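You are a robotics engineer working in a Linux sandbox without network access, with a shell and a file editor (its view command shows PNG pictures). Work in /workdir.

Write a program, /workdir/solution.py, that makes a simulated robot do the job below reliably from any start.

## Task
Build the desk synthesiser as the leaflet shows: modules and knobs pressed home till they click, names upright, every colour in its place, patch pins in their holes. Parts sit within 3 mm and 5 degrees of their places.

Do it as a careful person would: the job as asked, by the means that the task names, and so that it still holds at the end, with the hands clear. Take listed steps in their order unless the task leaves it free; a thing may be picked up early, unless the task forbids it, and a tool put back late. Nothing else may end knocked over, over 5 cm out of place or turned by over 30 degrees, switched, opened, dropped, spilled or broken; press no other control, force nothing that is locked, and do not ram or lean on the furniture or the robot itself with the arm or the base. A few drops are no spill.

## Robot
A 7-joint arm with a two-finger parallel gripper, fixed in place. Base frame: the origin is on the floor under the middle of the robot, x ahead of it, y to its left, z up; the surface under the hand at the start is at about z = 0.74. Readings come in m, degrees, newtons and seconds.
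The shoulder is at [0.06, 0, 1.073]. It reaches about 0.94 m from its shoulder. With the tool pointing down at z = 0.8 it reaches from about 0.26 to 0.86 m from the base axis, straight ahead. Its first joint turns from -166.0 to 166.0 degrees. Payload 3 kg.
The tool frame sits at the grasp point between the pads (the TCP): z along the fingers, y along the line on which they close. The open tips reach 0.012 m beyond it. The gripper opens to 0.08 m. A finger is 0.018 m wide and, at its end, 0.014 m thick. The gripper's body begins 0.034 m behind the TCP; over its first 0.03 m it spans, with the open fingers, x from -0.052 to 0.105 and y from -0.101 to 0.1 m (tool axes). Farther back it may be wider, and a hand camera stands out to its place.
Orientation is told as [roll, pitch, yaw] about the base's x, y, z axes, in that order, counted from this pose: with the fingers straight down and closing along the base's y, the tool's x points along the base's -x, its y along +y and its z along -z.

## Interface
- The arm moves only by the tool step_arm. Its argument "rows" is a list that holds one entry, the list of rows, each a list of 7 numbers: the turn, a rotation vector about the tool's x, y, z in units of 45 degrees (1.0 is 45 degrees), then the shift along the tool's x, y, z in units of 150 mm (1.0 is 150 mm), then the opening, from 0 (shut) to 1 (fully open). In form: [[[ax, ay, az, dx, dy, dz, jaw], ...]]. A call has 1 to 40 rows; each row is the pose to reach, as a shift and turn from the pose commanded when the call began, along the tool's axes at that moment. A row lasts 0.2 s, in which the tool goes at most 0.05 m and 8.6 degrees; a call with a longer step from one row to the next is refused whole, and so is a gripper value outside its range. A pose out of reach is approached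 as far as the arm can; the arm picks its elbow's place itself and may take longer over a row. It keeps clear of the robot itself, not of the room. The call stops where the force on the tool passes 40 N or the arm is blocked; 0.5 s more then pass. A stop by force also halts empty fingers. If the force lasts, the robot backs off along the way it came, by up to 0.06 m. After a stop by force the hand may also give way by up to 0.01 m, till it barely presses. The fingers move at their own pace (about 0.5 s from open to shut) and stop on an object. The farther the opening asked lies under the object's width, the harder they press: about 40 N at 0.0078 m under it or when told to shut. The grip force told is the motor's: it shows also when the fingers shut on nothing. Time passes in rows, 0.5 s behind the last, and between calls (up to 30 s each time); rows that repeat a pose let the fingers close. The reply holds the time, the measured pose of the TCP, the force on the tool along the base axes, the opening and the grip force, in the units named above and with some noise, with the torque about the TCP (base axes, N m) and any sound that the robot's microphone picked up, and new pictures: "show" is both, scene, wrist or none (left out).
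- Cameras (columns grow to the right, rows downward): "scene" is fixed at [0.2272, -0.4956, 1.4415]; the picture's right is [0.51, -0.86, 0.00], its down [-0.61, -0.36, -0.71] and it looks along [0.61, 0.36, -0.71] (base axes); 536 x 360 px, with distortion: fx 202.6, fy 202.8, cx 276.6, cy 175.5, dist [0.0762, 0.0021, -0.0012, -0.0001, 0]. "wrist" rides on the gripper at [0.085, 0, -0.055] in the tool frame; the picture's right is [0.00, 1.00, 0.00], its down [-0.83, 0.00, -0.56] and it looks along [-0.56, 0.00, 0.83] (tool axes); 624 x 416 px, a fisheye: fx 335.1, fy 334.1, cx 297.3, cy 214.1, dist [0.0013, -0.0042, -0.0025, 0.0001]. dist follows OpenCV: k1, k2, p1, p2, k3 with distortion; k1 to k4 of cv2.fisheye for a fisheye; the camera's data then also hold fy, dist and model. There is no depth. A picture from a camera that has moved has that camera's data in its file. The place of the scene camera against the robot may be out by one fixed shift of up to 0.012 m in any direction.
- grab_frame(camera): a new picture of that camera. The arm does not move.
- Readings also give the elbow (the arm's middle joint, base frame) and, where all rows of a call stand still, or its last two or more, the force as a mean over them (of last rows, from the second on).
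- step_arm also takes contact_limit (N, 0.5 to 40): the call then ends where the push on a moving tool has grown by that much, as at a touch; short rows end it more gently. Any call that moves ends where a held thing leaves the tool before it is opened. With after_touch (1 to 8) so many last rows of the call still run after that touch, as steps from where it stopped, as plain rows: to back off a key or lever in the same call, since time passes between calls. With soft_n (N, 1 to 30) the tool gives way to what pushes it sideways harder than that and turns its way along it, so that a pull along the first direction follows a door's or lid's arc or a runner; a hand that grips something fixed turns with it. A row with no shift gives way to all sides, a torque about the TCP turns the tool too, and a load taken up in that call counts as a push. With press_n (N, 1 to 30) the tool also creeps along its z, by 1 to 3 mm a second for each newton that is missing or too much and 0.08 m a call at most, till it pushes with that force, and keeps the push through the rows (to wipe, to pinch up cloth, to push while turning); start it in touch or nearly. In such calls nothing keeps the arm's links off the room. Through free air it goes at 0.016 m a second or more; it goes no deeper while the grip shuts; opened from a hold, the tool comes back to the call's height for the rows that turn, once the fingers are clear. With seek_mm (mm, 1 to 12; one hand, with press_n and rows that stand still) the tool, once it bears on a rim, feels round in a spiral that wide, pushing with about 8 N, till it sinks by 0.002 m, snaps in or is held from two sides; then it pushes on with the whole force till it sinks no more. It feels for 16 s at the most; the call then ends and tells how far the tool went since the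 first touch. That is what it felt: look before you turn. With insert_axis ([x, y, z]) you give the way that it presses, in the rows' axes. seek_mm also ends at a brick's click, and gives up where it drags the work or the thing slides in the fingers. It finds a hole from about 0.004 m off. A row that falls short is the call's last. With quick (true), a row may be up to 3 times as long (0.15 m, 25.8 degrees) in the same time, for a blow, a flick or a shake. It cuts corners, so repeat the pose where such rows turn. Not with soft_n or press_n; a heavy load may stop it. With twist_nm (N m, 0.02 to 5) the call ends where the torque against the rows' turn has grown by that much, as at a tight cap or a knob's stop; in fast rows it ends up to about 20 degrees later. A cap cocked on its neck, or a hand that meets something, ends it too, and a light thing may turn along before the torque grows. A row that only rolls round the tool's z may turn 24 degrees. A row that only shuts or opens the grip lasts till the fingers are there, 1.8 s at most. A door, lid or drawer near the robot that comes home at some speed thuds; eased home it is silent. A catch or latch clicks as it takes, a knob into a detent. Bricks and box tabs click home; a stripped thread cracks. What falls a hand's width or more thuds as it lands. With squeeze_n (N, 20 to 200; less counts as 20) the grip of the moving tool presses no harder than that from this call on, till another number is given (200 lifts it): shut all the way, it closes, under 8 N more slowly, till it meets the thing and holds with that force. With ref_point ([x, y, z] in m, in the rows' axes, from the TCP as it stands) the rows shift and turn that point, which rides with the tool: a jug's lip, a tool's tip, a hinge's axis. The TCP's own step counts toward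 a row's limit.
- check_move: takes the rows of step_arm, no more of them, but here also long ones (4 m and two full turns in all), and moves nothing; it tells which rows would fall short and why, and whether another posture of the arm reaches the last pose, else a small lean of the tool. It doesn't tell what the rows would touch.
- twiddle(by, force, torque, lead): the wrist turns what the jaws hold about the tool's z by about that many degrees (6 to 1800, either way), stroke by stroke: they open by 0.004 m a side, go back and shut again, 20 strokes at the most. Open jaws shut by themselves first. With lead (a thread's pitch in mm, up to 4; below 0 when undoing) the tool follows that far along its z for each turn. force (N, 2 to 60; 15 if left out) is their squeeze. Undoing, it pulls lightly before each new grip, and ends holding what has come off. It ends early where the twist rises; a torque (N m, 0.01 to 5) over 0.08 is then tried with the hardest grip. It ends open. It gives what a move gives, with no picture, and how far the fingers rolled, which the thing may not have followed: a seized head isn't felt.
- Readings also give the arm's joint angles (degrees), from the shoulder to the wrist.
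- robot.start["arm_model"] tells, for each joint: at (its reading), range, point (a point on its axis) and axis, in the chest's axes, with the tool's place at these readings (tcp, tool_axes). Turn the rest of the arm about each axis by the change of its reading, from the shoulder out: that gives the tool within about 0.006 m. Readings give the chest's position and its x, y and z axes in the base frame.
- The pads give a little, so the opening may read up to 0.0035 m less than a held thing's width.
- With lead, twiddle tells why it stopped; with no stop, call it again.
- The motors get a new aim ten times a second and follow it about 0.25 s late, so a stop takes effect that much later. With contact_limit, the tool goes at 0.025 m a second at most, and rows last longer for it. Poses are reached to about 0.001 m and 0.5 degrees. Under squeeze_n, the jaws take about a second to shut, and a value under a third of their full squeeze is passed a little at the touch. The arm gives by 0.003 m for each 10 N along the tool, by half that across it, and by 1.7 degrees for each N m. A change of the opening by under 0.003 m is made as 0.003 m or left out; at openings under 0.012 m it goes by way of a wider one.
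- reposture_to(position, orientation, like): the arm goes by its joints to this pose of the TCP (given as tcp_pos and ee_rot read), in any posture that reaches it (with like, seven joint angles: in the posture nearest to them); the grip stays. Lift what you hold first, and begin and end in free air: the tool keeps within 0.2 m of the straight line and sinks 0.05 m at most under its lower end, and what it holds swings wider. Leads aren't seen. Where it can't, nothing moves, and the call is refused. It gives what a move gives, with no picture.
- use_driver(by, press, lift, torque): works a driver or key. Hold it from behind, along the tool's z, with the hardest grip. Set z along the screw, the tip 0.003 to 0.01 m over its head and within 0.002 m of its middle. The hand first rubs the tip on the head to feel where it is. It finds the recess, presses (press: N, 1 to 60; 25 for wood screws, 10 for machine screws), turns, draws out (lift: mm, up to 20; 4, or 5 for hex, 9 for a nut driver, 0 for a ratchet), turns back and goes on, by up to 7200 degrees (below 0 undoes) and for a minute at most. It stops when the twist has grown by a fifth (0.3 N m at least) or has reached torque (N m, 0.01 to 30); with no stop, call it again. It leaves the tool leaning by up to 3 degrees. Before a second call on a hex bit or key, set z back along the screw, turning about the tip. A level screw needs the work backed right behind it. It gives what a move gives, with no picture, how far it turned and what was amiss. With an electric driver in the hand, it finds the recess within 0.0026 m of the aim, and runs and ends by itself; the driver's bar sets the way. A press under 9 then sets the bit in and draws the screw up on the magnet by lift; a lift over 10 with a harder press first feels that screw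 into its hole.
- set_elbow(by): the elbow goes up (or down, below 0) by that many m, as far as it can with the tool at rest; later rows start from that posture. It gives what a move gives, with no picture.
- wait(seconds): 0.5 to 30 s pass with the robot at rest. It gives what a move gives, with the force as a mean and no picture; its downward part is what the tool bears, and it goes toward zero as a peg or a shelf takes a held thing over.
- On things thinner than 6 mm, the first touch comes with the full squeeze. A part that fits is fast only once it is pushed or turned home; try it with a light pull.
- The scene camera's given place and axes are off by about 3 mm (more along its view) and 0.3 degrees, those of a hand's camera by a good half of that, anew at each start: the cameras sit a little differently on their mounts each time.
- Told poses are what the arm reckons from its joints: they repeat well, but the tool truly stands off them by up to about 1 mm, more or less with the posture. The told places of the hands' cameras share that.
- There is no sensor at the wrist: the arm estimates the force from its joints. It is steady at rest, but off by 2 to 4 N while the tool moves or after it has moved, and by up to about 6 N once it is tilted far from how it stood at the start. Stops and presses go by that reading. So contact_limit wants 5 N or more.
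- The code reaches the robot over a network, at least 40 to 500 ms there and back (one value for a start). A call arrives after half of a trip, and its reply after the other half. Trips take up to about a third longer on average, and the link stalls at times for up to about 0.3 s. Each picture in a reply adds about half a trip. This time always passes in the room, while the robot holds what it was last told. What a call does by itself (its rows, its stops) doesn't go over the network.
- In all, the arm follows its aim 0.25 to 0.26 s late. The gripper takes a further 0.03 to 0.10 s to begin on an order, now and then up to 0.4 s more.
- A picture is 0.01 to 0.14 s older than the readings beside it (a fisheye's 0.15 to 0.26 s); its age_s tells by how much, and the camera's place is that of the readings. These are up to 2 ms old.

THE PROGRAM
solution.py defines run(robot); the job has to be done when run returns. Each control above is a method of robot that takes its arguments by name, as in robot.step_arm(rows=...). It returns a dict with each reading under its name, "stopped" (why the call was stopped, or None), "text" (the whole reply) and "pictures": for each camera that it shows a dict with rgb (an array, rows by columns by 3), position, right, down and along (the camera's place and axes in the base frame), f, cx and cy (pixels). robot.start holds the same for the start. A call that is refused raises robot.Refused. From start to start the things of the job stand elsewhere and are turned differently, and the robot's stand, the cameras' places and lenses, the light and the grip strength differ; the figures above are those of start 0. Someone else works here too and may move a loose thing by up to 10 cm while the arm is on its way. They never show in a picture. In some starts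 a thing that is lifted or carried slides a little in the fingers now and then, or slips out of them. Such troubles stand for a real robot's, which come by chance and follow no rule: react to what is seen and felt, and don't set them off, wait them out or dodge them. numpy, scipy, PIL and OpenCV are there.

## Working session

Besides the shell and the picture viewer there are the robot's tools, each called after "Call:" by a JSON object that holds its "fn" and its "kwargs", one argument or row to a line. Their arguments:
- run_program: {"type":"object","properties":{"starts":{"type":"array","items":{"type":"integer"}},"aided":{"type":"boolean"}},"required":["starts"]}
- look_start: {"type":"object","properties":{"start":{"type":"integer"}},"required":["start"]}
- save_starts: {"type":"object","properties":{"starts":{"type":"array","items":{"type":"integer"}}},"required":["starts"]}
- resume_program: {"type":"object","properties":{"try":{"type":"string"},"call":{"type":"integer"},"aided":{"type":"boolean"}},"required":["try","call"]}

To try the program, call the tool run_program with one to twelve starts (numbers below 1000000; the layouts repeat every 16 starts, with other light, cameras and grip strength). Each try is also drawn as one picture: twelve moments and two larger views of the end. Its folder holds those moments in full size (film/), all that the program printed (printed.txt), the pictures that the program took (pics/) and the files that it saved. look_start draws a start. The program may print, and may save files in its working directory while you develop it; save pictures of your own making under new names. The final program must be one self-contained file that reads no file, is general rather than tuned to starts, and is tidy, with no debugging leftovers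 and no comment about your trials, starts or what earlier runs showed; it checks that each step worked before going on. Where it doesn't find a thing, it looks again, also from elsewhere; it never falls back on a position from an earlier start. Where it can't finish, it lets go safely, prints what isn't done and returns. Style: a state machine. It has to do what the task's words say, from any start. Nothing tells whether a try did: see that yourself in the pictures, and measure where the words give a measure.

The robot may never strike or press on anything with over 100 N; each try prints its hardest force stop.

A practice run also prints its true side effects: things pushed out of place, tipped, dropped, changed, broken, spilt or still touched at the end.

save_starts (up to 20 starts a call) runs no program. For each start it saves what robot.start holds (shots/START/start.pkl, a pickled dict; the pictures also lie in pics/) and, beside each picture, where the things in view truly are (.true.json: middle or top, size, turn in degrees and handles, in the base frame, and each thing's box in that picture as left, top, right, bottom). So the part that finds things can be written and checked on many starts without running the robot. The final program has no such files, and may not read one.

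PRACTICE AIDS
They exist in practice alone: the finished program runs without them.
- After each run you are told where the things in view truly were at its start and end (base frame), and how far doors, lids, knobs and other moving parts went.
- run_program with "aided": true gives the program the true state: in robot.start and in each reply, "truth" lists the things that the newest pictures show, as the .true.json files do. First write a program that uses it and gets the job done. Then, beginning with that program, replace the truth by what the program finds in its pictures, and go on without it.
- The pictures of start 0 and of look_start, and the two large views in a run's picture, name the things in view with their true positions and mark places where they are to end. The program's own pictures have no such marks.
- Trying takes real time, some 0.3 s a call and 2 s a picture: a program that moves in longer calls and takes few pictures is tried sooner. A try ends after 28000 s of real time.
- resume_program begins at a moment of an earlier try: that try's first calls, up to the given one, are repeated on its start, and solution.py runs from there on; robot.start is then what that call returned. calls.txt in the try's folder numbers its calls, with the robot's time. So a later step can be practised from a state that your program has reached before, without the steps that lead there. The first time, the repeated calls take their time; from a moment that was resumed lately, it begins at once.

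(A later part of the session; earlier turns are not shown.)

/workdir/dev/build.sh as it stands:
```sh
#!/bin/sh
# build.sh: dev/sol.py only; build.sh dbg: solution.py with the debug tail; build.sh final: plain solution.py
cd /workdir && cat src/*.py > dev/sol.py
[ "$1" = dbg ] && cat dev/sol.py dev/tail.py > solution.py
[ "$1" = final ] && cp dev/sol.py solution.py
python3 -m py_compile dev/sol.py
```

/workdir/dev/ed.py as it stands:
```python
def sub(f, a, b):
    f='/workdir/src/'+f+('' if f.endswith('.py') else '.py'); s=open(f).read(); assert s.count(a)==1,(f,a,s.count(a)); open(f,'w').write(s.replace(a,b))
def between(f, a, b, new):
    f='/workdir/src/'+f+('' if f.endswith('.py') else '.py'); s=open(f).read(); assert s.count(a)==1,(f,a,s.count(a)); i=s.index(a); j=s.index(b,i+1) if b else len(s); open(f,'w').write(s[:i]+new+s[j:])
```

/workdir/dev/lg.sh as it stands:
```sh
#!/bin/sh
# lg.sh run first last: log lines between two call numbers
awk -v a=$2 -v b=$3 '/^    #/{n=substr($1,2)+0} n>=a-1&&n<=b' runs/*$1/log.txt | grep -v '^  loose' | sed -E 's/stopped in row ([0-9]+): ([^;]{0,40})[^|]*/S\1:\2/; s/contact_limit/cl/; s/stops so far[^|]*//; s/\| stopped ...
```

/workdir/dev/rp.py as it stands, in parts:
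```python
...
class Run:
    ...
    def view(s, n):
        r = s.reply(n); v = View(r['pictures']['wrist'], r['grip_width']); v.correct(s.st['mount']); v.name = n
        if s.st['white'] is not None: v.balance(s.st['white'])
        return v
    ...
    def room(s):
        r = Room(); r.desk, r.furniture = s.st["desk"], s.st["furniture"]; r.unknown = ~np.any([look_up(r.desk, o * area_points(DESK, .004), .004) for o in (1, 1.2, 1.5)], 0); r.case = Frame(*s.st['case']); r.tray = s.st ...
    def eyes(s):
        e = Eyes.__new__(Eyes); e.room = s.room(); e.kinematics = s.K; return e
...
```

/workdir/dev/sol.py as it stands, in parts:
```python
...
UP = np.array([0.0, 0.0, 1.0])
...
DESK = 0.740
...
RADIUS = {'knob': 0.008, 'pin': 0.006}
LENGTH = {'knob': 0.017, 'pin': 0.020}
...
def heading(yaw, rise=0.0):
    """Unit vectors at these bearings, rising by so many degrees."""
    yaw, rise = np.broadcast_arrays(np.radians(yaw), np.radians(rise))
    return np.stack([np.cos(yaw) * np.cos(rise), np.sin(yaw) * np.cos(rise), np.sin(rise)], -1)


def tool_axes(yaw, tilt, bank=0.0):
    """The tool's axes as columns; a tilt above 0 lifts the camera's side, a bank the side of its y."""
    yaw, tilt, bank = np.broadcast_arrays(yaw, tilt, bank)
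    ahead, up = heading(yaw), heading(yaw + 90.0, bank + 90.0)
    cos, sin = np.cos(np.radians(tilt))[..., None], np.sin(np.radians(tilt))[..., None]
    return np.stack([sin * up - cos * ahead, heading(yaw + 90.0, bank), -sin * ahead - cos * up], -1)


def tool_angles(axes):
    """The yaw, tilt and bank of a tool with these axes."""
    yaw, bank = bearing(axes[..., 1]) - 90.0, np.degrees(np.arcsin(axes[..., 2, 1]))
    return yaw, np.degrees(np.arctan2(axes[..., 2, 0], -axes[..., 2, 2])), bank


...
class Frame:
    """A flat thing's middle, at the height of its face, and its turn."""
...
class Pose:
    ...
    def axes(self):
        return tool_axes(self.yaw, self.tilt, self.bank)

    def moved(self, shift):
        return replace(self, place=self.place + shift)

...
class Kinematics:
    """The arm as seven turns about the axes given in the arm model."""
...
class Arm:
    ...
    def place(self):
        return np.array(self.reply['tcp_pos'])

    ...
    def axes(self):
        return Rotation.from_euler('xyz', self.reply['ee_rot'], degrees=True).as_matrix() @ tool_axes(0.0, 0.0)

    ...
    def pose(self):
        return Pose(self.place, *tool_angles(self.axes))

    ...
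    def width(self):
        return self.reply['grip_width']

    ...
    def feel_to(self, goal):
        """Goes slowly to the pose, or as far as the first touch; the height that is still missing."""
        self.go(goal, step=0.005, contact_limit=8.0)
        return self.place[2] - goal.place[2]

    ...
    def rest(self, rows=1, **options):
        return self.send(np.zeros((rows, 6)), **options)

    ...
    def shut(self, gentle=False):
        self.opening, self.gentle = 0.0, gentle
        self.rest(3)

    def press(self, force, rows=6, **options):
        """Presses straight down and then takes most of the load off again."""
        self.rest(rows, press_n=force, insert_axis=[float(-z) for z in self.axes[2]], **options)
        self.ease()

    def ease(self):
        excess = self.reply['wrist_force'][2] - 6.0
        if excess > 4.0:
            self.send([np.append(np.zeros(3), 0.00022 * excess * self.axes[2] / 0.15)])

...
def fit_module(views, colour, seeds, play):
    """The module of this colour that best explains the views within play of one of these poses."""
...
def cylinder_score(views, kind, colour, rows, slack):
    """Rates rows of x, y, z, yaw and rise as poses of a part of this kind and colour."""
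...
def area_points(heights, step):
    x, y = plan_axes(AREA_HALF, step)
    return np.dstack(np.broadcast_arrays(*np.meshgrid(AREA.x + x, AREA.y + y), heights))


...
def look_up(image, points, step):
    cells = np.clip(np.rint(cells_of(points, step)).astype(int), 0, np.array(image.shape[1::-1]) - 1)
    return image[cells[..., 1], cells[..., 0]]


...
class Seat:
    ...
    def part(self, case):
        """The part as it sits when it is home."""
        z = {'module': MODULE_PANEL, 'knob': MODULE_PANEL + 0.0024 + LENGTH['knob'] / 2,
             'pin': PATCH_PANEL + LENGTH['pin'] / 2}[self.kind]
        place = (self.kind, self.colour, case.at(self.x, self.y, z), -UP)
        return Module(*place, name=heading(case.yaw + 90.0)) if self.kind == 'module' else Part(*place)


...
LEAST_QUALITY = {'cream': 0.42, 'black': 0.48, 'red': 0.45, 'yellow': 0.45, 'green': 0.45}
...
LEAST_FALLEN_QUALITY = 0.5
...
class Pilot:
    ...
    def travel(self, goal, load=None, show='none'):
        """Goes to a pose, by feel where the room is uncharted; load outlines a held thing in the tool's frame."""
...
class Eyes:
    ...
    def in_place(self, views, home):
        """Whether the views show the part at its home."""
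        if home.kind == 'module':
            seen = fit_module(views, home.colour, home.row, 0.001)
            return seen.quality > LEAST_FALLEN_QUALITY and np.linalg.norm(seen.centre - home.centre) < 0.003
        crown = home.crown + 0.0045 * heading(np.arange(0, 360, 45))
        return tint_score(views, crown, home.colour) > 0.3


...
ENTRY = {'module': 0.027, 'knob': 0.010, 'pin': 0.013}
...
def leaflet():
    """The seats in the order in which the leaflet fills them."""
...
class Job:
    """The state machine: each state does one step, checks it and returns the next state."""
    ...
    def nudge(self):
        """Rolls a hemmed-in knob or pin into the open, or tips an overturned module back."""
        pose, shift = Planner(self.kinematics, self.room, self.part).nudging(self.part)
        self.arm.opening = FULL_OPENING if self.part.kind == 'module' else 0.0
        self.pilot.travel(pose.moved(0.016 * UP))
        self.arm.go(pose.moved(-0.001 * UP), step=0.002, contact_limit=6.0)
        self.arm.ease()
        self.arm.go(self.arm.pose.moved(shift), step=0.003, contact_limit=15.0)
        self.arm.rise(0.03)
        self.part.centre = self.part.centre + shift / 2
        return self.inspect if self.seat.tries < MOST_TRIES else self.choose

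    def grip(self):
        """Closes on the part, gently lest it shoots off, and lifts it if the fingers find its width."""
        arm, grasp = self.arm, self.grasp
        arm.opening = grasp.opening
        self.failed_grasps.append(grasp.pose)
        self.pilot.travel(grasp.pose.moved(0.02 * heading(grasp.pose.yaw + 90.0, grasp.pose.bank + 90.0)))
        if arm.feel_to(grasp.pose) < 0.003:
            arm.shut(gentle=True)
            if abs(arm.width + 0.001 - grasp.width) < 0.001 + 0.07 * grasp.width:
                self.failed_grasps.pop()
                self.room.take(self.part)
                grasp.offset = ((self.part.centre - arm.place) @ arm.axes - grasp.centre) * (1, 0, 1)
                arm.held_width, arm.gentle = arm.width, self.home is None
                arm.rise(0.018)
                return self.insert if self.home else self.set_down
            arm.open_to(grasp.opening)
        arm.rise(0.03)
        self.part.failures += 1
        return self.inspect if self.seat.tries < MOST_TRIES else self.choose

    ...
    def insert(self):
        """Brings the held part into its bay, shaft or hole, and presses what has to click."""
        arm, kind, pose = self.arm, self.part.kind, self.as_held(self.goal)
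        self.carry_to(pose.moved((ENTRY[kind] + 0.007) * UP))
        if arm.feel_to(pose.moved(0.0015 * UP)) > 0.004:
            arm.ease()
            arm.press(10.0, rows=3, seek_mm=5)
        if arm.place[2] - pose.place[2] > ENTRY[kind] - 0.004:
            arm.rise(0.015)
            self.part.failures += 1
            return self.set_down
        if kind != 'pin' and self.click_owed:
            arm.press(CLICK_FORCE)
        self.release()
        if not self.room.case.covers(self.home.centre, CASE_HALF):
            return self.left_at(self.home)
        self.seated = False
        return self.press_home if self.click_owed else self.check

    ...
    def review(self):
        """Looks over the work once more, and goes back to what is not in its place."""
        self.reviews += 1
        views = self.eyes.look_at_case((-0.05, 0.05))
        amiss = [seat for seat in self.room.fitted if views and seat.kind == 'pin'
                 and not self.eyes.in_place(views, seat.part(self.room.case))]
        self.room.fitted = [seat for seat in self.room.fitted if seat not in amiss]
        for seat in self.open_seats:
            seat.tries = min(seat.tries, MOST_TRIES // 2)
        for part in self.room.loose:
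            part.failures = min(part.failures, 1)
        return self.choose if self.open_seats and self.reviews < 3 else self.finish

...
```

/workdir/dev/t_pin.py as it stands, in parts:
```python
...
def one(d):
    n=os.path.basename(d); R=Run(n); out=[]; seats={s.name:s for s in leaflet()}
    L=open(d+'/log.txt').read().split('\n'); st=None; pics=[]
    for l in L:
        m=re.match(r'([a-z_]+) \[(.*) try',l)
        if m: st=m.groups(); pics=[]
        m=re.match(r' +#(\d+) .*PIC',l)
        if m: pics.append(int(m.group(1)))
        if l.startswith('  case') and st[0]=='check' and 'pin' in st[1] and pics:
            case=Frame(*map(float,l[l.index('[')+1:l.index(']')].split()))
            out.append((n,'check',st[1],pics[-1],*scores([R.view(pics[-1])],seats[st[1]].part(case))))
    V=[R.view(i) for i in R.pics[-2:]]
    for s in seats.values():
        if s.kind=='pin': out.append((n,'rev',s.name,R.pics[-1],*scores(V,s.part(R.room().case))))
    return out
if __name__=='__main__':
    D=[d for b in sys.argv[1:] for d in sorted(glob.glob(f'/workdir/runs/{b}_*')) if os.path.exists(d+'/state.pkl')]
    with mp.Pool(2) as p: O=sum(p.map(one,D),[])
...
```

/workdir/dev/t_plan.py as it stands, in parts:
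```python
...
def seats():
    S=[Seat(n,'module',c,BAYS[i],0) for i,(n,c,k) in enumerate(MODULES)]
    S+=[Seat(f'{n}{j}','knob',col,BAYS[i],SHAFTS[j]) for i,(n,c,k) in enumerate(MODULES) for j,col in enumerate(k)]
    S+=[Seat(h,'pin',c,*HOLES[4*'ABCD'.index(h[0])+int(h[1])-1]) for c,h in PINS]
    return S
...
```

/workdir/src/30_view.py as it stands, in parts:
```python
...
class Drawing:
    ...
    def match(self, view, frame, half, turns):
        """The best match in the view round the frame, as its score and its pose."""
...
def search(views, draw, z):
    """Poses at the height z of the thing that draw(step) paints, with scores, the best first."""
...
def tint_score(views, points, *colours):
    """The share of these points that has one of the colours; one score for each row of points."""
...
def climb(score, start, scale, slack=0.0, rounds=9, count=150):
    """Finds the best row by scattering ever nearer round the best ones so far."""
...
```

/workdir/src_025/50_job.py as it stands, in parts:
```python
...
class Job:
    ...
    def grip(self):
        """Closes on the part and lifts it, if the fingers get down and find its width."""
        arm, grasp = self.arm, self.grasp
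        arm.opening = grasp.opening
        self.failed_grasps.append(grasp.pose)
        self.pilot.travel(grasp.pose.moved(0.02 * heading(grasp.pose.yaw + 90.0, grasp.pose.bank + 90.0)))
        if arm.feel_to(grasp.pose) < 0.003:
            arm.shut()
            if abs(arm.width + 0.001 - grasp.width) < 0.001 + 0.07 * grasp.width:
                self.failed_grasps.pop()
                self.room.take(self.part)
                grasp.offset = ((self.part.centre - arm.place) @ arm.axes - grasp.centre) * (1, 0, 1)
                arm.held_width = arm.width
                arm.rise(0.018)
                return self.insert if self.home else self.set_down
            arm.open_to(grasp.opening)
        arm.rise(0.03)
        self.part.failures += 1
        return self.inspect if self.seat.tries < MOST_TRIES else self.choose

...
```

```bash
cd /workdir/dev && cat > a.py <<'E'
from ed import *
sub('48_hand', '''        """Whether the views show the part at its home."""
        if home.kind == 'module':
            seen = fit_module(views, home.colour, home.row, 0.001)
            return seen.quality > LEAST_FALLEN_QUALITY and np.linalg.norm(seen.centre - home.centre) < 0.003
        crown = home.crown + 0.0045 * heading(np.arange(0, 360, 45))
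        return tint_score(views, crown, home.colour) > 0.3
''', '''        """Whether the views show the part at its home, rather than lying on it or not at all."""
        def score(rows, slack):
            return cylinder_score(views, home.kind, home.colour, rows, slack)

        if home.kind == 'module':
            seen = fit_module(views, home.colour, home.row, 0.001)
            return seen.quality > LEAST_FALLEN_QUALITY and np.linalg.norm(seen.centre - home.centre) < 0.003
        low = home.centre - (LENGTH[home.kind] / 2 - RADIUS[home.kind]) * UP
        _, lying = climb(score, [(*low, yaw, 0) for yaw in range(0, 180, 15)], (0.004, 0.004, 0, 15, 0), slack=0.001)
        _, standing = climb(score, (*home.centre, 0, 90), (0.0005, 0.0005, 0.0005, 0, 0), rounds=5, count=40)
        return standing > max(lying, LEAST_QUALITY[home.colour] + 0.1)
''')
sub('20_arm', '''        """Presses straight down and then takes most of the load off again."""
        self.rest(rows, press_n=force, insert_axis=[float(-z) for z in self.axes[2]], **options)
        self.ease()
''', '''        """Presses straight down and then takes most of the load off again; whether nothing ended the call early."""
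        unstopped = self.rest(rows, press_n=force, insert_axis=[float(-z) for z in self.axes[2]], **options)
        self.ease()
        return unstopped

    def seek(self):
        """Feels round for the opening under the held thing; False where the spiral runs out without one."""
        self.ease()
        start = self.place
        return not self.press(10.0, rows=3, seek_mm=5) or np.linalg.norm((self.place - start)[:2]) < 0.004
''')
sub('50_job', '''        if arm.feel_to(pose.moved(0.0015 * UP)) > 0.004:
            arm.ease()
            arm.press(10.0, rows=3, seek_mm=5)
        if arm.place[2] - pose.place[2] > ENTRY[kind] - 0.004:
''', '''        found = arm.feel_to(pose.moved(0.0015 * UP)) < 0.004 or arm.seek()
        if not found or arm.place[2] - pose.place[2] > ENTRY[kind] - 0.004:
''')
sub('50_job', '''        """Closes on the part, gently lest it shoots off, and lifts it if the fingers find its width."""''',
 '''        """Closes on the part, gently if it is only to be put down again, and lifts it if its width is found."""''')
sub('50_job', 'arm.shut(gentle=True)', 'arm.shut(gentle=self.home is None)')
sub('50_job', 'arm.held_width, arm.gentle = arm.width, self.home is None', 'arm.held_width = arm.width')
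sub('50_job', '''                self.pilot.travel(pose.moved(0.016 * UP))
                arm.feel_to(pose)
                arm.press(30.0, rows=10)''', '''                self.pilot.travel(pose.moved((ENTRY[part.kind] + 0.007) * UP))
                arm.feel_to(pose)
                arm.press(30.0, rows=10)''')
sub('50_job', '''        self.room.fitted = [seat for seat in self.room.fitted if seat not in amiss]
''', '''        self.room.fitted = [seat for seat in self.room.fitted if seat not in amiss]
        self.lost_at = [seat.part(self.room.case).centre for seat in amiss]
''')
E
PYTHONPATH=.:$PYTHONPATH python a.py && sh build.sh && cat > a.py <<'E'
from rp import *
import re, multiprocessing as mp
def one(d):
    n=os.path.basename(d); R=Run(n); out=[]; seats={s.name:s for s in leaflet()}; E=R.eyes()
    L=open(d+'/log.txt').read().split('\n'); st=None; pics=[]
    for l in L:
        m=re.match(r'([a-z_]+) \[(.*) try',l)
        if m: st=m.groups(); pics=[]
        m=re.match(r' +#(\d+) .*PIC',l)
        if m: pics.append(int(m.group(1)))
        if l.startswith('  case') and st[0]=='check' and ('pin' in st[1] or 'knob' in st[1]) and pics:
            case=Frame(*map(float,l[l.index('[')+1:l.index(']')].split())); s=seats[st[1]]
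            out.append((n,s.kind,s.colour,st[1],pics[-1],E.in_place([R.view(pics[-1])],s.part(case))))
    return out
D=[d for b in ('024','025','026') for d in sorted(glob.glob(f'/workdir/runs/{b}_*')) if os.path.exists(d+'/state.pkl')]
with mp.Pool(2) as p: O=sum(p.map(one,D),[])
import collections
print(collections.Counter((o[1],o[2],bool(o[-1])) for o in O))
print([o for o in O if not o[-1] and o[1]=='pin'])
E
OMP_NUM_THREADS=1 python a.py; cat ../src/40_room.py
```

```text
Counter({('knob', 'cream', True): 87, ('knob', 'red', True): 74, ('knob', 'black', True): 68, ('pin', 'red', True): 59, ('pin', 'yellow', True): 59, ('pin', 'green', True): 59, ('knob', 'black', False): 22, ('knob', 'red', False): 15, ('pin', 'red', False): 1, ('pin', 'green', False): 1})
[('026_start107', 'pin', 'red', 'red pin in A1', 295, False), ('026_start110', 'pin', 'green', 'green pin in A4', 423, False)]


# ---------------------------------------------------------------------------------- the room

AREA = Frame(0.45, 0.10, DESK, 0.0)
AREA_HALF = np.array([0.70, 0.95])
WARY_HEIGHT = DESK + 0.125


def texture_agreement(views, greys, z, step):
    """For each cell of the area, how well the views agree on its texture at the height z, and how many."""
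    x, y = plan_axes(AREA_HALF, step)
    total, squares, count = np.zeros((3, len(y), len(x)), np.float32)
    for view, grey in zip(views, greys):
        height = view.position[2] - DESK
        aim = (view.on_level(view.middle - (0, 30), DESK) + view.position)[:2] / 2 - AREA.row[:2]
        columns, rows = (np.flatnonzero(np.abs(axis - at) < 1.1 * height) for axis, at in zip((x, y), aim))
        if min(len(columns), len(rows)) < 9 or z > DESK + 0.65 * height:
            continue
        window = np.s_[rows[0]:rows[-1] + 1, columns[0]:columns[-1] + 1]
        pixels = view.project(lattice(AREA.y + y[rows], AREA.x + x[columns], z)[:, [1, 0, 2]])
        pixels = pixels.reshape(len(rows), len(columns), 2)
        plan = sample(grey, pixels)
        plan -= cv2.blur(plan, (7, 7))
        seen = cv2.erode(sample(view.clear, pixels, cv2.INTER_NEAREST), np.ones((7, 7)))
        plan *= seen / np.sqrt(cv2.blur(plan * plan, (7, 7)) + 1e-5)
        total[window] += plan
        squares[window] += plan * plan
        count[window] += seen
    return cv2.blur((total ** 2 - squares) / (count * (count - 1) + 5), (7, 7)), count


def sweep_levels(views, step):
    """Stereo on level planes: for each cell, the best agreement, its number of views and its height."""
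    greys = [cv2.GaussianBlur(view.log.mean(2), (0, 0), 0.35 * step * view.focal[0] / (view.position[2] - DESK))
             for view in views]
    best = [-np.inf]
    for z in DESK + np.append(np.arange(-0.06, 0.14, 0.005), np.arange(0.14, 0.32, 0.01)):
        agreement, count = texture_agreement(views, greys, z, step)
        best = np.where(agreement > best[0], [agreement, count, np.full(count.shape, z)], best)
    return best


def area_points(heights, step):
    x, y = plan_axes(AREA_HALF, step)
    return np.dstack(np.broadcast_arrays(*np.meshgrid(AREA.x + x, AREA.y + y), heights))


def colour_spread(views, points, known):
    """How far the views differ on these points' colours, once their exposures agree on the known ones."""
    seen = np.array([view.sees(points) for view in views])[..., None]
    colours = np.array([sample(view.log, view.project(points)) for view in views])
    count = np.maximum(seen.sum(0), 1)
    for _ in range(3):
        colours = (colours - (colours * seen).sum(0) / np.float32(count)) * seen
        colours -= (colours[:, known].sum(1) / (seen[:, known].sum(1) + 50))[:, None, None].astype(np.float32) * seen
    return np.sqrt((colours ** 2).sum(0) / np.maximum(count - 1, 1)).mean(-1)


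def disc(cells):
    return cv2.getStructuringElement(cv2.MORPH_ELLIPSE, (2 * cells + 1,) * 2)


def cells_of(points, step):
    """Column and row, with fractions, of these points in a map of the area."""
    return (np.asarray(points)[..., :2] - AREA.row[:2] + step * np.round(AREA_HALF / step)) / step


def look_up(image, points, step):
    cells = np.clip(np.rint(cells_of(points, step)).astype(int), 0, np.array(image.shape[1::-1]) - 1)
    return image[cells[..., 1], cells[..., 0]]


def fill(image, points, step, value):
    hull = cv2.convexHull(np.rint(16 * cells_of(points, step)).astype(np.int32))
    cv2.fillConvexPoly(image, hull, value, shift=4)


def flat_stretches(cells, level):
    """Those of the cells that make up wide stretches of one level."""
    even = cv2.morphologyEx(np.float32(level), cv2.MORPH_GRADIENT, disc(2)) < 0.012
    labels, _ = ndimage.label(cells & even)
    wide = [label for label in np.flatnonzero(np.bincount(labels.ravel()) >= 200)
            if label and level[labels == label].std() < 0.006]
    return cells & (cv2.dilate(np.uint8(np.isin(labels, wide)), disc(4)) > 0)


def hull_of(cells):
    return cv2.fillConvexPoly(cells.copy(), cv2.convexHull(cv2.findNonZero(cells)), 1) > 0


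def box_round(cells, long, beyond):
    """The least rectangle round the cells, drawn out at both ends if it is at least so long."""
    middle, sides, turn = cv2.minAreaRect(cv2.findNonZero(cells))
    sides = tuple(side + 2 * beyond * (side == max(*sides, long)) for side in sides)
    return cv2.fillConvexPoly(cells.copy(), np.int32(cv2.boxPoints((middle, sides, turn))), 1) > 0


class Room:
    """What is known of the desk, the furniture round it and the things on it."""

    COARSE = 0.004

    def __init__(self):
        shape = [len(axis) for axis in plan_axes(AREA_HALF, self.COARSE)][::-1]
        self.desk = np.ones(shape, np.uint8)
        self.unknown = np.zeros(shape, bool)
        self.furniture = np.full(shape, DESK, np.float32)
        self.case = None
        self.tray = None
        self.loose = []
        self.fitted = []
        self.berths = []

    def chart(self, views):
        """Finds the desk top and what stands higher round it; ground beside and behind it counts as unknown."""
        agreement, witnesses, level = sweep_levels(views, self.COARSE)
        sure = agreement > 0.25
        bare, desk = (cv2.morphologyEx(np.uint8(sure & (level > DESK - 0.012) & (level < DESK + rise)),
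                                       cv2.MORPH_OPEN, disc(2)) for rise in (0.012, 0.056))
        for _, corners in self.ground_tops():
            fill(bare, corners, self.COARSE, 1)
        labels, _ = ndimage.label(cv2.morphologyEx(desk | bare, cv2.MORPH_CLOSE, disc(12)))
        desk = ndimage.binary_fill_holes(labels == look_up(labels, self.case.at(), self.COARSE))
        self.desk = cv2.morphologyEx(np.uint8(desk), cv2.MORPH_OPEN, disc(8))
        points = area_points(level, self.COARSE)
        self.unknown = ~np.any([look_up(self.desk, outward * points, self.COARSE) for outward in (1.0, 1.2, 1.5)], 0)
        high = sure & (level > DESK + 0.02)
        high &= (colour_spread(views, points, bare > 0) < 0.2) | flat_stretches(high & (self.desk == 0), level)
        high &= (self.desk == 0) | (witnesses >= 5) | (level < DESK + 0.12)
        labels, _ = ndimage.label(cv2.morphologyEx(np.uint8(high), cv2.MORPH_OPEN, disc(1)))
        high &= (labels > 0) & (np.bincount(labels.ravel())[labels] >= 40)
        heights = cv2.medianBlur(np.float32(np.where(high, level, DESK)), 3)
        heights = cv2.morphologyEx(heights, cv2.MORPH_CLOSE, disc(10))
        self.furniture = np.where(cv2.morphologyEx(bare, cv2.MORPH_CLOSE, disc(12)), np.float32(DESK), heights)
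        self.fill_out_tops()
        for part in self.loose:
            self.clear_round(part)

    def fill_out_tops(self):
        """Squares out the flat tops beside the desk, whose plain stretches and far ends go unseen."""
        tall = self.furniture > DESK + 0.06
        labels, count = ndimage.label(cv2.dilate(np.uint8(tall), disc(20)))
        for label in range(1, count + 1):
            thing = tall & (labels == label)
            height = np.median(self.furniture[thing])
            top = cv2.morphologyEx(np.uint8(thing & (np.abs(self.furniture - height) < 0.012)), cv2.MORPH_OPEN, disc(1))
            if top.any():
                whole = hull_of(top)
                whole &= (self.desk == 0) | (self.desk[whole].mean() < 0.25)
                whole |= box_round(top, 0.25 / self.COARSE, 0.12 / self.COARSE) & ~hull_of(self.desk)
                self.furniture[whole] = np.maximum(self.furniture[whole], height)

    def shun(self, place):
        """Takes the unknown ground round a place where the hand has met something for furniture."""
        near = np.linalg.norm(area_points(DESK, self.COARSE)[..., :2] - place[:2], axis=-1) < 0.2
        self.furniture[near & self.unknown & (self.furniture < WARY_HEIGHT)] = WARY_HEIGHT

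    def clear_round(self, part):
        """Takes a part off the chart, on which it would pass for furniture."""
        half = MODULE_HALF[::-1] + 0.045 if part.kind == 'module' else (0.02, 0.02)
        round_part = np.zeros_like(self.desk)
        fill(round_part, part.frame.box(half), self.COARSE, 1)
        self.furniture[(round_part > 0) & (self.furniture < part.centre[2] + 0.035)] = DESK

    def take(self, part):
        """Takes a lifted part off the list, and remembers where a module has lain well."""
        self.loose.remove(part)
        if part.kind == 'module' and part.slant < 8.0 and part.foot < RIM + 0.002:
            self.berths.append(part.levelled())

    def on_desk(self, points, beyond):
        """Whether the points lie on the desk once it is widened by this much, or narrowed below 0."""
        change = cv2.dilate if beyond > 0 else cv2.erode
        return look_up(change(self.desk, disc(round(abs(beyond) / self.COARSE))), points, self.COARSE) > 0

    def ground_tops(self):
        tops = []
        if self.case:
            tops += [(MODULE_PANEL, self.case.box((0.116, CASE_HALF[1]), -0.052)),
                     (PATCH_PANEL, self.case.box(CASE_HALF))]
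            tops += [(DESK + 0.044, self.case.box((0.006, CASE_HALF[1] + 0.001), x)) for x in (-0.174, 0.174)]
        if self.tray:
            middle = TRAY_HALF - RIM_WIDTH / 2
            tops += [(BOARD, self.tray.box(TRAY_HALF)), (BLOCK, self.tray.box(BLOCK_HALF, 0, BLOCK_Y))]
            for side in (-1, 1):
                tops += [(RIM, self.tray.box((RIM_WIDTH / 2, TRAY_HALF[1]), side * middle[0])),
                         (RIM, self.tray.box((TRAY_HALF[0], RIM_WIDTH / 2), 0, side * middle[1]))]
        return tops

    def tops(self, without=None):
        parts = [part for part in self.loose if part is not without]
        parts += [seat.part(self.case) for seat in self.fitted]
        return self.ground_tops() + [slab for part in parts for slab in part.slabs()]

    def ground_under(self, point):
        """The height of the desk, tray or case at this point."""
        return max([DESK] + [z for z, corners in self.ground_tops() if cv2.pointPolygonTest(
            np.float32(corners[:, :2]), (float(point[0]), float(point[1])), False) >= 0])

    def inside_case(self, points):
        """Whether the points lie well inside the case, other than in its open bays."""
        x, y = self.case.local(points).T
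        filled = [seat.x for seat in self.fitted]
        hollow = np.any([(np.abs(x - bay) < 0.028) & (np.abs(y) < 0.068) for bay in BAYS if bay not in filled], 0)
        return self.case.covers(points, CASE_HALF - 0.006) & (points[:, 2] < PATCH_PANEL - 0.007) & ~hollow

    def hole_at(self, point):
        """Whether the block or the patch panel has a hole under this point."""
        return any(np.linalg.norm(frame.local(point) - holes, axis=1).min() < 0.003
                   for frame, holes in ((self.tray, BLOCK_HOLES), (self.case, HOLES)))

    def block_homes(self, pin):
        """The pin as it would stand in each of the block's free holes."""
        homes = [replace(pin, centre=self.tray.at(*hole, BLOCK + LENGTH['pin'] / 2), axis=-UP) for hole in BLOCK_HOLES]
        return [home for home in homes if all(np.linalg.norm(home.centre - part.centre) > 0.025 for part in self.loose)]


def prism(corners, spans, step):
    """Points along a line in the tool's x and z, drawn out over these spans of its y."""
    corners = np.array(corners)
    edge = np.concatenate([np.linspace(a, b, 1 + math.ceil(np.linalg.norm(b - a) / step))
                           for a, b in zip(corners, corners[1:])])
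    across = np.concatenate([np.linspace(a, b, 1 + math.ceil(abs(b - a) / step)) for a, b in spans])
    return np.array([(x, y, z) for x, z in edge for y in across])


def finger_points(opening, width):
    """Points of the pads and of the fingers above them, all the way from opening in to width."""
    def both(inner, outer):
        return [(side * (width / 2 + inner), side * (opening / 2 + outer)) for side in (-1, 1)]

    pads = prism([(-0.009, -0.008), (-0.009, 0.012), (0.009, 0.012), (0.009, -0.008)], both(0.0, 0.014), 0.002)
    shanks = [prism([(-0.010, top), (-0.010, end), (0.010, end), (0.010, top)], both(0.004, outer), 0.004)
              for top, end, outer in ((-0.018, -0.011, 0.020), (-0.034, -0.018, 0.027))]
    return pads, np.concatenate(shanks)


def lowest_edges(axes):
    """For each turn of the tool, the way from the TCP to the middle of the fingertips' lowest edge."""
    return 0.012 * axes[:, :, 2] - 0.009 * np.sign(axes[:, 2, :1].round(1)) * axes[:, :, 0]


FINGERTIPS = lattice(0.0, np.linspace(-0.05, 0.05, 9), 0.012)
BODY = np.concatenate([
    prism([(-0.030, -0.075), (-0.020, -0.034), (0.020, -0.034), (0.030, -0.075)], [(-0.102, 0.102)], 0.008),
    prism([(-0.052, -0.083), (-0.052, -0.047), (-0.025, -0.047)], [(-0.014, 0.014)], 0.007),
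    prism([(0.030, -0.090), (0.080, -0.068), (0.097, -0.051), (0.116, -0.071)], [(-0.014, 0.014)], 0.007)])
FLANGE = np.concatenate([
    prism([(-0.030, -0.10), (0.030, -0.10)], [(-0.102, 0.102)], 0.015),
    prism([(-0.055, -0.19), (-0.055, -0.11), (0.055, -0.11), (0.055, -0.19)], [(-0.07, 0.07)], 0.02)])
HAND = np.concatenate([FINGERTIPS, BODY[::7], FLANGE])


class Relief:
    """A height map of the room, to tell how low the hand may go."""

    FINE = 0.001

    def __init__(self, room, without=None):
        size = [len(axis) for axis in plan_axes(AREA_HALF, self.FINE)]
        self.heights = cv2.resize(room.furniture, size, interpolation=cv2.INTER_NEAREST)
        for z, corners in sorted(room.tops(without), key=lambda top: top[0]):
            fill(self.heights, corners, self.FINE, float(z))
        self.unknown = room.unknown
        self.widened = {}

    def height(self, points, margin):
        """The highest thing within the margin of each point."""
        step = self.FINE if margin < 0.005 else Room.COARSE
        if margin not in self.widened:
            heights = self.heights if margin < 0.005 else cv2.dilate(self.heights, np.ones((5, 5)))[::4, ::4]
            self.widened[margin] = cv2.dilate(heights, disc(int(margin / step)))
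        return look_up(self.widened[margin], points, step)

    def floor(self, places, axes, points, margin):
        """For each tool pose, the height of the tool at which one of these points would touch."""
        lows = []
        for first in range(0, len(places), 200):
            offsets = points @ axes[first:first + 200].transpose(0, 2, 1)
            lows.append((self.height(places[first:first + 200, None] + offsets, margin) - offsets[..., 2]).max(1))
        return np.concatenate(lows)

    def lowest(self, places, axes, opening, width, margin):
        """The least height of the tool that keeps the hand clear, the pads by this margin."""
        pads, shanks = finger_points(opening, width)
        return np.max([self.floor(places, axes, pads, margin) + 0.0007,
                       self.floor(places, axes, shanks, 0.002) + 0.002,
                       self.floor(places, axes, BODY, 0.005) + 0.002,
                       self.floor(places, axes, FLANGE, 0.008) + 0.01], 0)

    def doubt(self, places, axes):
        """For each tool pose, the share of the hand that is low over unknown ground."""
        points = places[:, None] + HAND @ axes.transpose(0, 2, 1)
        return ((points[..., 2] < DESK + 0.23) & look_up(self.unknown, points, Room.COARSE)).mean(1)

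    def wary_floor(self, places, axes):
        """Like floor, for the whole hand, if the unknown ground were all furniture."""
        offsets = HAND @ axes.transpose(0, 2, 1)
        unknown = look_up(self.unknown, places[:, None] + offsets, Room.COARSE)
        return (np.where(unknown, WARY_HEIGHT, DESK) - offsets[..., 2]).max(1)

    def headroom(self, links):
        """For each posture's links, how far the wrist and the forearm stay over everything."""
        return (links[..., 2] - LINK_RADIUS - self.height(links, 0.048)).min(1)
```

```bash
cd /workdir/dev && head -30 drop_tail.py el_tail.py | cut -c1-220; ls ../runs/026_start110; tail -3 ../runs/026_start110/calls.txt ../runs/026_start107/calls.txt; tail -12 ../runs/026_start107/log.txt | cut -c1-150
```

```text
==> drop_tail.py <==


# ---- drop harness ----
def run(robot):
    px = Proxy(robot); job = Job(px); arm = job.arm; room = job.room; drops = []
    rng = np.random.default_rng(int(abs(robot.start['pictures']['wrist']['rgb'].sum())))
    try:
        state = job.find_case
        while state != job.choose: state = state()
        keep = rng.integers(0, 3)
        for k, seat in enumerate(job.seats[:5]):
            job.seat = seat
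            if not job.candidates(): continue
            job.part = job.candidates()[0]; state = job.inspect
            while state not in (job.insert, job.choose): state = state()
            if state == job.choose: continue
            if k < keep:
                try:
                    while state != job.choose: state = state()
                except Slipped: arm.rise(0.04)
                continue
            pose = job.as_held(job.goal).moved(0.034 * UP); relief = Relief(room)
            load = (job.part.bulk() - job.grasp.pose.place) @ job.grasp.pose.axes
            path = job.pilot.route(pose, relief, load)
            if path is None: break
            under = np.array([relief.height(p.place + load @ p.axes.T, 0.001).max() for p in path])
            rows = [i for i in range(2, len(path) - 1) if under[i] > 0.765] or [len(path) // 2]
            if k > keep and rng.random() < .7: rows = [i for i in rows if not room.case.covers(path[i].place, CASE_HALF + .04)] or rows
            row = rng.choice(rows); path = path[:row + 2]
            place, axes = arm.place, arm.axes

==> el_tail.py <==


def run(robot):
    job = Job(robot); arm = job.arm; K = job.kinematics
    for az, r, dy, tilt in ((0,.6,90,27),(60,.6,-120,27),(-20,.75,100,27),(70,.7,170,40),(0,.45,-100,0),(50,.5,120,-8),(-30,.55,-140,27),(40,.8,140,27),(0,.6,0,27)):
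        pose = Pose(np.append(K.shoulder[:2], 1.1) + r*heading(az), az+dy, tilt)
        try: job.pilot.travel(pose)
        except Hindered as e: print('H', e); continue
        a = np.degrees(arm.joints).round(); t = arm.reply['clock']; e0 = arm.reply['elbow'][2]; p0 = arm.place
        want = K.posture_for(pose); ez = K.forward(want[None])[2][0,3,2]
        try: arm.call(robot.set_elbow, by=0.3)
        except Hindered as e: print('H', e); continue
        print(a.astype(int).tolist(), np.degrees(arm.joints).round().astype(int).tolist(), np.degrees(want).round().astype(int).tolist(), f"e{e0:.3f}>{arm.reply['elbow'][2]:.3f}/{ez:.3f} t{arm.reply['clock']-t:.1f} d{np.
    print([l for l in arm.reply['text'].split('\n')][-4:])
calls.pkl
calls.txt
film
film.png
log.txt
pics
printed.txt
solution.py
state.pkl
    #408 step n37  PIC t1092 [0.5732, 0.4065, 0.9404] F[-0.1, 2.5, -1.9] w0.0799  stops so far: 4, the hardest at 40 N
    #409 set_ n0  t1094 [0.5737, 0.4064, 0.9409] F[-0.5, 1.8, -1.0] w0.0799  out of reach, approached as far as the arm can: row 1 | stops so far: 4, 
    #410 step n1  PIC t1095 [0.574, 0.4065, 0.941] F[-0.5, 1.8, -1.1] w0.0799  stops so far: 4, the hardest at 40 N
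  case [ 0.5763  0.3789  0.78   51.6859] mount [-0.0002  0.0007  0.0004 -0.0001 -0.0013  0.    ]
choose [green pin in A4 try 1]
  part green pin [0.8027 0.0734 0.752 ] ax[0.88 0.48 0.  ] q0.67 f0
review [green pin in A4 try 1]
    #411 step n3  PIC t1096 [0.6037, 0.4457, 0.94] F[-0.5, 1.9, -2.0] w0.0799  stops so far: 4, the hardest at 40 N
    #412 step n4  PIC t1098 [0.5431, 0.367, 0.9415] F[-0.7, 2.5, -1.8] w0.0799  stops so far: 4, the hardest at 40 N
finish [green pin in A4 try 1]
    #413 step n2  t1099 [0.5431, 0.3672, 0.9412] F[-0.8, 2.5, -1.9] w0.0799  stops so far: 4, the hardest at 40 N
    #414 step n3  t1100 [0.5425, 0.3672, 0.9896] F[-0.9, 1.3, -1.1] w0.0799  stops so far: 4, the hardest at 40 Ntail: option used in invalid context -- 3
```

```bash
cd /workdir/dev && cat > mkres.py <<'E'
"""mkres.py RUN N_FITTED STATE: solution.py that goes on from a resumed moment with that run's room."""
from rp import *
import base64, zlib
R=Run(sys.argv[1]); st=dict(R.st); st['start']={k:v for k,v in R.calls[0][2].items() if k in('arm_model','chest position','chest axes')}
blob=base64.b85encode(zlib.compress(pickle.dumps(st))).decode()
tail=f'''
import base64, zlib
_ST = pickle.loads(zlib.decompress(base64.b85decode({blob!r})))
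_run0 = Job.run
def _resumed(self):
    r = self.room; st = _ST
    r.desk, r.furniture, r.case, r.tray = st['desk'], st['furniture'], Frame(*st['case']), Frame(*st['tray'])
    r.unknown = ~np.any([look_up(r.desk, o * area_points(DESK, .004), .004) for o in (1, 1.2, 1.5)], 0)
    self.eyes.mount, self.eyes.white = st['mount'], st['white']; r.fitted = self.seats[:{sys.argv[2]}]; self.seat = self.seats[{sys.argv[2]} - 1]
    self.find_case = self.{sys.argv[3]}
    _run0(self)
Job.run = _resumed
_K = Kinematics.__init__
Kinematics.__init__ = lambda self, start: _K(self, _ST['start'])
'''
open('/workdir/solution.py','w').write(open('sol.py').read()+open('tail.py').read()+tail)
E
python mkres.py 026_start110 20 review; ls -la ../solution.py; tail -n 4 ../runs/026_start110/calls.txt
```

```text
-rw-r--r-- 1 agent agent 133343 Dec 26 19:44 ../solution.py
424 1082.7 s step_arm
425 1084.3 s step_arm
426 1085.4 s step_arm
427 1086.5 s step_arm
```

Call:
{"fn": "resume_program", "kwargs": {
  "try": "026_start110",
  "call": 423
}}

```text
start 110: the program ran to its end; ended at 1139 s after 25 calls; force stops 1, the hardest at 40 N; side effects: none; picture: runs/027_start110/film.png
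truly, at the start (base frame, m): synthesiser case middle [0.531, 0.344, 0.762], turned -132.0 degrees; patch pin middle [0.8, 0.3, 0.746], turned 130.0 degrees; patch pin middle [0.844, -0.016, 0.746], turned 71.0 degrees; patch pin middle [0.885, 0.03, 0.746], turned -59.0 degrees; patch pin middle [0.721, 0.267, 0.746], turned 179.0 degrees; patch pin middle [0.805, -0.028, 0.746], turned 150.0 degrees; patch pin middle [0.832, 0.277, 0.746], turned -99.0 degrees; oscillator module middle [0.409, 0.609, 0.769], turned -35.0 degrees; filter module middle [0.383, 0.443, 0.769], turned -35.0 degrees; envelope module middle [0.348, 0.652, 0.769], turned -35.0 degrees; echo module middle [0.31, 0.495, 0.769], turned -50.0 degrees; output module middle [0.47, 0.565, 0.769], turned -35.0 degrees; round knob middle [0.674, 0.121, 0.748], turned -153.0 degrees; round knob middle [0.739, 0.053, 0.754], turned 45.0 degrees; round knob middle [0.724, -0.035, 0.754], turned 144.0 degrees; round knob middle [0.601, 0.085, 0.748], turned 11.0 degrees
truly, at the end (base frame, m): synthesiser case middle [0.529, 0.341, 0.762], turned -132.0 degrees; patch pin middle [0.485, 0.261, 0.783], turned 168.0 degrees; patch pin middle [0.44, 0.243, 0.783], turned -173.0 degrees; patch pin middle [0.393, 0.257, 0.783], turned 169.0 degrees; patch pin middle [0.439, 0.275, 0.783], turned 152.0 degrees; patch pin middle [0.441, 0.213, 0.783], turned 53.0 degrees; patch pin middle [0.437, 0.306, 0.783], turned -116.0 degrees; oscillator module middle [0.625, 0.446, 0.777], turned -132.0 degrees; filter module middle [0.594, 0.412, 0.777], turned -133.0 degrees; envelope module middle [0.563, 0.378, 0.777], turned -132.0 degrees; echo module middle [0.532, 0.344, 0.777], turned -132.0 degrees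; output module middle [0.501, 0.31, 0.777], turned -132.0 degrees; round knob middle [0.526, 0.287, 0.793], turned -151.0 degrees; round knob middle [0.599, 0.469, 0.793], turned 48.0 degrees; round knob middle [0.538, 0.401, 0.793], turned 131.0 degrees; round knob middle [0.588, 0.355, 0.793], turned 19.0 degrees
fitted 20 calls 26 real 108 MB 174 pops 0 search_again@3
```

```bash
cd /workdir/dev && sh lg.sh 2>/dev/null; cd ..; sh dev/lg.sh 027_start110 0 30 150; cd dev; python mkres.py 026_start107 20 review
```

```text
review [green pin in A4 try 0]
    #1 step n3  PIC t1083 [0.4953, 0.2742, 0.9399] F[-1.2, -0.1, -0.9] w0.0799  
    #2 step n4  PIC t1084 [0.5627, 0.348, 0.9402] F[-1.5, -0.3, 0.0] w0.0799  
choose [green pin in A4 try 0]
  part None
search_again [green pin in A4 try 0]
    #3 step n17  PIC t1089 [0.5064, 0.3025, 0.9712] F[-1.0, 2.0, 0.7] w0.0799  
    #4 set_ n0  t1090 [0.5063, 0.3025, 0.9711] F[-1.0, 2.0, 0.7] w0.0799  out of reach, approached as far as the arm can: row 1 | 
    #5 step n1  PIC t1090 [0.5063, 0.3025, 0.9711] F[-1.0, 2.0, 0.7] w0.0799  
    #6 step n5  PIC t1092 [0.3757, 0.3367, 0.9698] F[-0.4, -0.1, 2.3] w0.0799  
  tray [  0.7771   0.09     0.749  315.0059]
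choose [green pin in A4 try 0]
  part green pin [0.4343 0.302  0.786 ] ax[-0.15 -0.99 -0.  ] q0.71 f0
inspect [green pin in A4 try 0]
    #7 step n6  PIC t1096 [0.4895, 0.2804, 0.9158] F[-2.1, -0.7, 2.7] w0.0799  
    #8 set_ n0  t1097 [0.4895, 0.2804, 0.9158] F[-2.0, -1.0, 2.7] w0.0799  out of reach, approached as far as the arm can: row 1 | 
    #9 step n1  PIC t1098 [0.4895, 0.2804, 0.9158] F[-2.0, -1.0, 2.7] w0.0799  
    #10 step n4  PIC t1099 [0.4114, 0.3577, 0.9167] F[-0.6, -0.1, 1.4] w0.0799  
  part green pin [0.4339 0.3024 0.786 ] ax[-0.15 -0.99 -0.  ] q0.73 f0
plan [green pin in A4 try 1]
  grasp [0.4351 0.3103 0.7955] yaw 81 tilt 45 bank 0 open 0.022 c[-0.0011 -0.      0.0124] lean -45 v1.78 -> [0.4365 0.3037 0.79  ]
grip [green pin in A4 try 1]
    #11 step n9  t1103 [0.4359, 0.3095, 0.8156] F[0.5, 0.2, 4.2] w0.0215  
    #12 step n5 cl=8.0 t1104 [0.4348, 0.3111, 0.7951] F[-0.1, 0.7, 2.8] w0.0215  
    #13 step n3  t1106 [0.4349, 0.3112, 0.7953] F[-0.2, 0.7, 3.1] w0.0106  
    #14 step n2  t1107 [0.4352, 0.3111, 0.8138] F[-1.4, 0.9, 1.2] w0.0106  
insert [green pin in A4 try 1]
    #15 step n32  t1114 [0.4383, 0.3127, 0.8181] F[-1.1, 0.2, 2.8] w0.0106  
    #16 step n4 cl=8.0 t1115 [0.4379, 0.3125, 0.8107] F[-1.4, 0.1, 4.1] w0.0106 S4:the force on the tool changed by as much
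    #17 step n3 press_n=10.0 seek_mm=5 t1121 [0.4387, 0.3168, 0.7974] F[0.0, -0.4, 3.9] w0.0106 S3:it sank and bears again, or is held from| 
    #18 step n2  t1122 [0.4386, 0.3168, 0.7974] F[-0.5, -0.1, 3.4] w0.0185  
    #19 step n3  t1123 [0.4386, 0.3162, 0.8321] F[1.3, -0.5, 2.7] w0.0185  
  held off[ 0.0007 -0.      0.0004]
check [green pin in A4 try 1]
    #20 step n40  t1132 [0.5247, 0.312, 0.936] F[-2.1, -0.2, -0.2] w0.0799  
    #21 step n3  PIC t1133 [0.5293, 0.3111, 0.9398] F[-1.2, 0.2, 0.8] w0.0799  
  case [  0.5284   0.3394   0.78   227.7141] mount [ 0.0009 -0.001  -0.0009 -0.0041  0.0004  0.0022]
choose [green pin in A4 try 1]
  part green pin [0.4339 0.3024 0.786 ] ax[-0.15 -0.99 -0.  ] q0.73 f0
review [green pin in A4 try 1]
    #22 step n3  PIC t1134 [0.4957, 0.2746, 0.9403] F[-1.7, 0.1, -0.5] w0.0799  
    #23 step n4  PIC t1136 [0.5625, 0.3491, 0.9406] F[-1.8, 0.0, 0.3] w0.0799  
finish [green pin in A4 try 1]
    #24 step n2  t1137 [0.5625, 0.3487, 0.9406] F[-1.8, 0.0, 0.3] w0.0799  
    #25 step n3  t1138 [0.5622, 0.3487, 0.9905] F[-1.4, -0.4, -0.4] w0.0799  
```

Call:
{"fn": "resume_program", "kwargs": {
  "try": "026_start107",
  "call": 410
}}

```text
start 107: the program ran to its end; ended at 1134 s after 20 calls; force stops 4, the hardest at 40 N; side effects: none; picture: runs/028_start107/film.png
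truly, at the start (base frame, m): synthesiser case middle [0.576, 0.377, 0.762], turned 52.0 degrees; patch pin middle [0.761, 0.342, 0.746], turned -163.0 degrees; patch pin middle [0.857, 0.116, 0.752], turned -136.0 degrees; patch pin middle [0.836, 0.144, 0.752], turned 49.0 degrees; patch pin middle [0.772, 0.222, 0.746], turned 142.0 degrees; patch pin middle [0.809, 0.076, 0.752], turned -60.0 degrees; patch pin middle [0.779, 0.288, 0.746], turned -112.0 degrees; oscillator module middle [0.448, 0.641, 0.769], turned -35.0 degrees; filter module middle [0.422, 0.475, 0.769], turned -35.0 degrees; envelope module middle [0.386, 0.684, 0.769], turned -35.0 degrees; echo module middle [0.332, 0.543, 0.769], turned -122.0 degrees; output module middle [0.509, 0.598, 0.769], turned -35.0 degrees; round knob middle [0.698, 0.199, 0.748], turned 35.0 degrees; round knob middle [0.774, 0.088, 0.754], turned 45.0 degrees; round knob middle [0.772, -0.011, 0.754], turned -35.0 degrees; round knob middle [0.812, 0.175, 0.754], turned 145.0 degrees
truly, at the end (base frame, m): synthesiser case middle [0.577, 0.377, 0.762], turned 52.0 degrees; patch pin middle [0.658, 0.48, 0.783], turned -81.0 degrees; patch pin middle [0.614, 0.46, 0.783], turned -128.0 degrees; patch pin middle [0.662, 0.45, 0.783], turned 111.0 degrees; patch pin middle [0.707, 0.47, 0.783], turned 97.0 degrees; patch pin middle [0.665, 0.418, 0.783], turned -130.0 degrees; patch pin middle [0.655, 0.511, 0.783], turned 66.0 degrees; oscillator module middle [0.489, 0.265, 0.777], turned 52.0 degrees; filter module middle [0.517, 0.301, 0.777], turned 52.0 degrees; envelope module middle [0.546, 0.338, 0.777], turned 52.0 degrees; echo module middle [0.574, 0.374, 0.777], turned 52.0 degrees; output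 module middle [0.603, 0.41, 0.777], turned 52.0 degrees; round knob middle [0.601, 0.353, 0.793], turned 40.0 degrees; round knob middle [0.515, 0.244, 0.793], turned 51.0 degrees; round knob middle [0.548, 0.395, 0.793], turned -15.0 degrees; round knob middle [0.519, 0.359, 0.793], turned 111.0 degrees
fitted 20 calls 21 real 63 MB 174 pops 0 search_again@3
```

```bash
cd /workdir/dev && cat > t_bias.py <<'E'
from rp import *
import re, collections
G=collections.defaultdict(list)
for d in [d for b in sys.argv[1:] for d in sorted(glob.glob(f'/workdir/runs/{b}_*'))]:
    if not os.path.exists(d+'/state.pkl'): continue
    R=Run(os.path.basename(d)); C=R.calls
    L=open(d+'/log.txt').read().split('\n'); st=None
    for j,l in enumerate(L):
        m=re.match(r'([a-z_]+) \[(.*) try',l)
        if m: st=m.groups()
        if l.startswith('  grasp'): g=l
        m=re.match(r' +#(\d+) .*contact_limit=8',l)
        if m and st[0]=='insert':
            i=int(m.group(1)); kind='knob' if 'knob' in st[1] else 'pin' if 'pin' in st[1] else 'module'
            k=next((k for k in (i+1,i+2) if 'seek_mm' in C[k][1]),None)
            r0=C[i][2]; ax=Rotation.from_euler('xyz',r0['ee_rot'],degrees=True).as_matrix()@tool_axes(0.,0.); yaw,tilt,_=tool_angles(ax)
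            cen=np.array(re.search(r' c\[([^]]*)\]',g).group(1).split(),float); home=np.array(re.search(r'-> \[([^]]*)\]',g).group(1).split(),float)
            off=np.array(re.search(r'off\[([^]]*)\]',next(x for x in L[j:] if 'held off' in x)).group(1).split(),float)
            plan=home-ax@(cen+off)
            key=(kind,'up' if abs(tilt)<20 else 'neg' if tilt<0 else 'pos')
            e0=np.array(r0['tcp_pos'])-plan; f=lambda e:(1e3*e@heading(yaw),1e3*e@heading(yaw+90))
            if k is None: G[key].append((*f(e0),*f(e0),0))
            elif C[k][2]['stopped']: G[key].append((*f(np.array(C[k][2]['tcp_pos'])-plan),*f(e0),1))
            else: G[key].append((np.nan,np.nan,*f(e0),2))
for key in sorted(G):
    a=np.array(G[key]); s=a[a[:,4]==1]
    print(key,len(a),'seek',len(s),'lost',(a[:,4]==2).sum(),'mean end',s[:,:2].mean(0).round(2),'sd',s[:,:2].std(0).round(2),'touch',s[:,2:4].mean(0).round(2),s[:,2:4].std(0).round(2),'free',a[a[:,4]==0][:,:2].mean(0).round(2))
    if key[0]=='pin': print('   ',np.sort(s[:,0]).round(1).tolist())
E
python t_bias.py 022 023 024 025 026
```

```text
('knob', 'neg') 16 seek 12 lost 1 mean end [0.08 0.34] sd [1.93 1.32] touch [-0.06 -0.35] [0.53 0.47] free [0.  0.1]
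('knob', 'pos') 17 seek 10 lost 0 mean end [ 0.65 -0.82] sd [3.37 1.53] touch [0.37 0.02] [1.49 0.78] free [-0.07 -0.35]
('knob', 'up') 359 seek 270 lost 1 mean end [-0.09  0.19] sd [1.07 1.44] touch [0.18 0.07] [0.58 0.58] free [0.09 0.16]
('module', 'up') 222 seek 136 lost 5 mean end [0.24 0.19] sd [1.82 3.8 ] touch [-0.01  0.14] [0.98 3.23] free [ 0.   -0.23]
('pin', 'neg') 183 seek 47 lost 7 mean end [0.13 0.18] sd [1.81 1.42] touch [ 0.13 -0.01] [0.56 0.54] free [ 0.06 -0.07]
    [-3.0, -2.6, -2.5, -2.5, -2.2, -2.2, -1.8, -1.7, -1.7, -1.6, -1.5, -1.4, -1.4, -1.3, -1.3, -1.1, -0.9, -0.8, -0.7, -0.5, -0.3, -0.2, -0.0, -0.0, 0.4, 0.4, 0.4, 0.5, 0.9, 0.9, 1.0, 1.1, 1.1, 1.4, 1.4, 1.5, 1.6, 1.6, 1.8, 1.9, 2.2, 2.3, 2.6, 3.3, 3.5, 3.7, 3.8]
('pin', 'pos') 81 seek 23 lost 3 mean end [-0.2   0.02] sd [1.73 1.31] touch [ 0.02 -0.15] [0.36 0.51] free [-0.03  0.06]
    [-3.9, -2.5, -1.9, -1.8, -1.7, -1.4, -1.2, -1.2, -0.7, -0.7, -0.5, -0.2, -0.2, -0.0, 0.0, 0.1, 0.4, 0.8, 1.1, 1.9, 2.8, 2.8, 3.3]
('pin', 'up') 25 seek 7 lost 1 mean end [-0.15  0.04] sd [1.03 1.6 ] touch [-0.14 -0.31] [0.57 0.47] free [0.18 0.28]
    [-1.6, -0.9, -0.7, -0.6, 0.3, 0.8, 1.6]
```

```bash
cd /workdir && cp -r src src_029 && sh dev/build.sh dbg && awk 'length>120' src/*.py
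```

```text
(no output)
```

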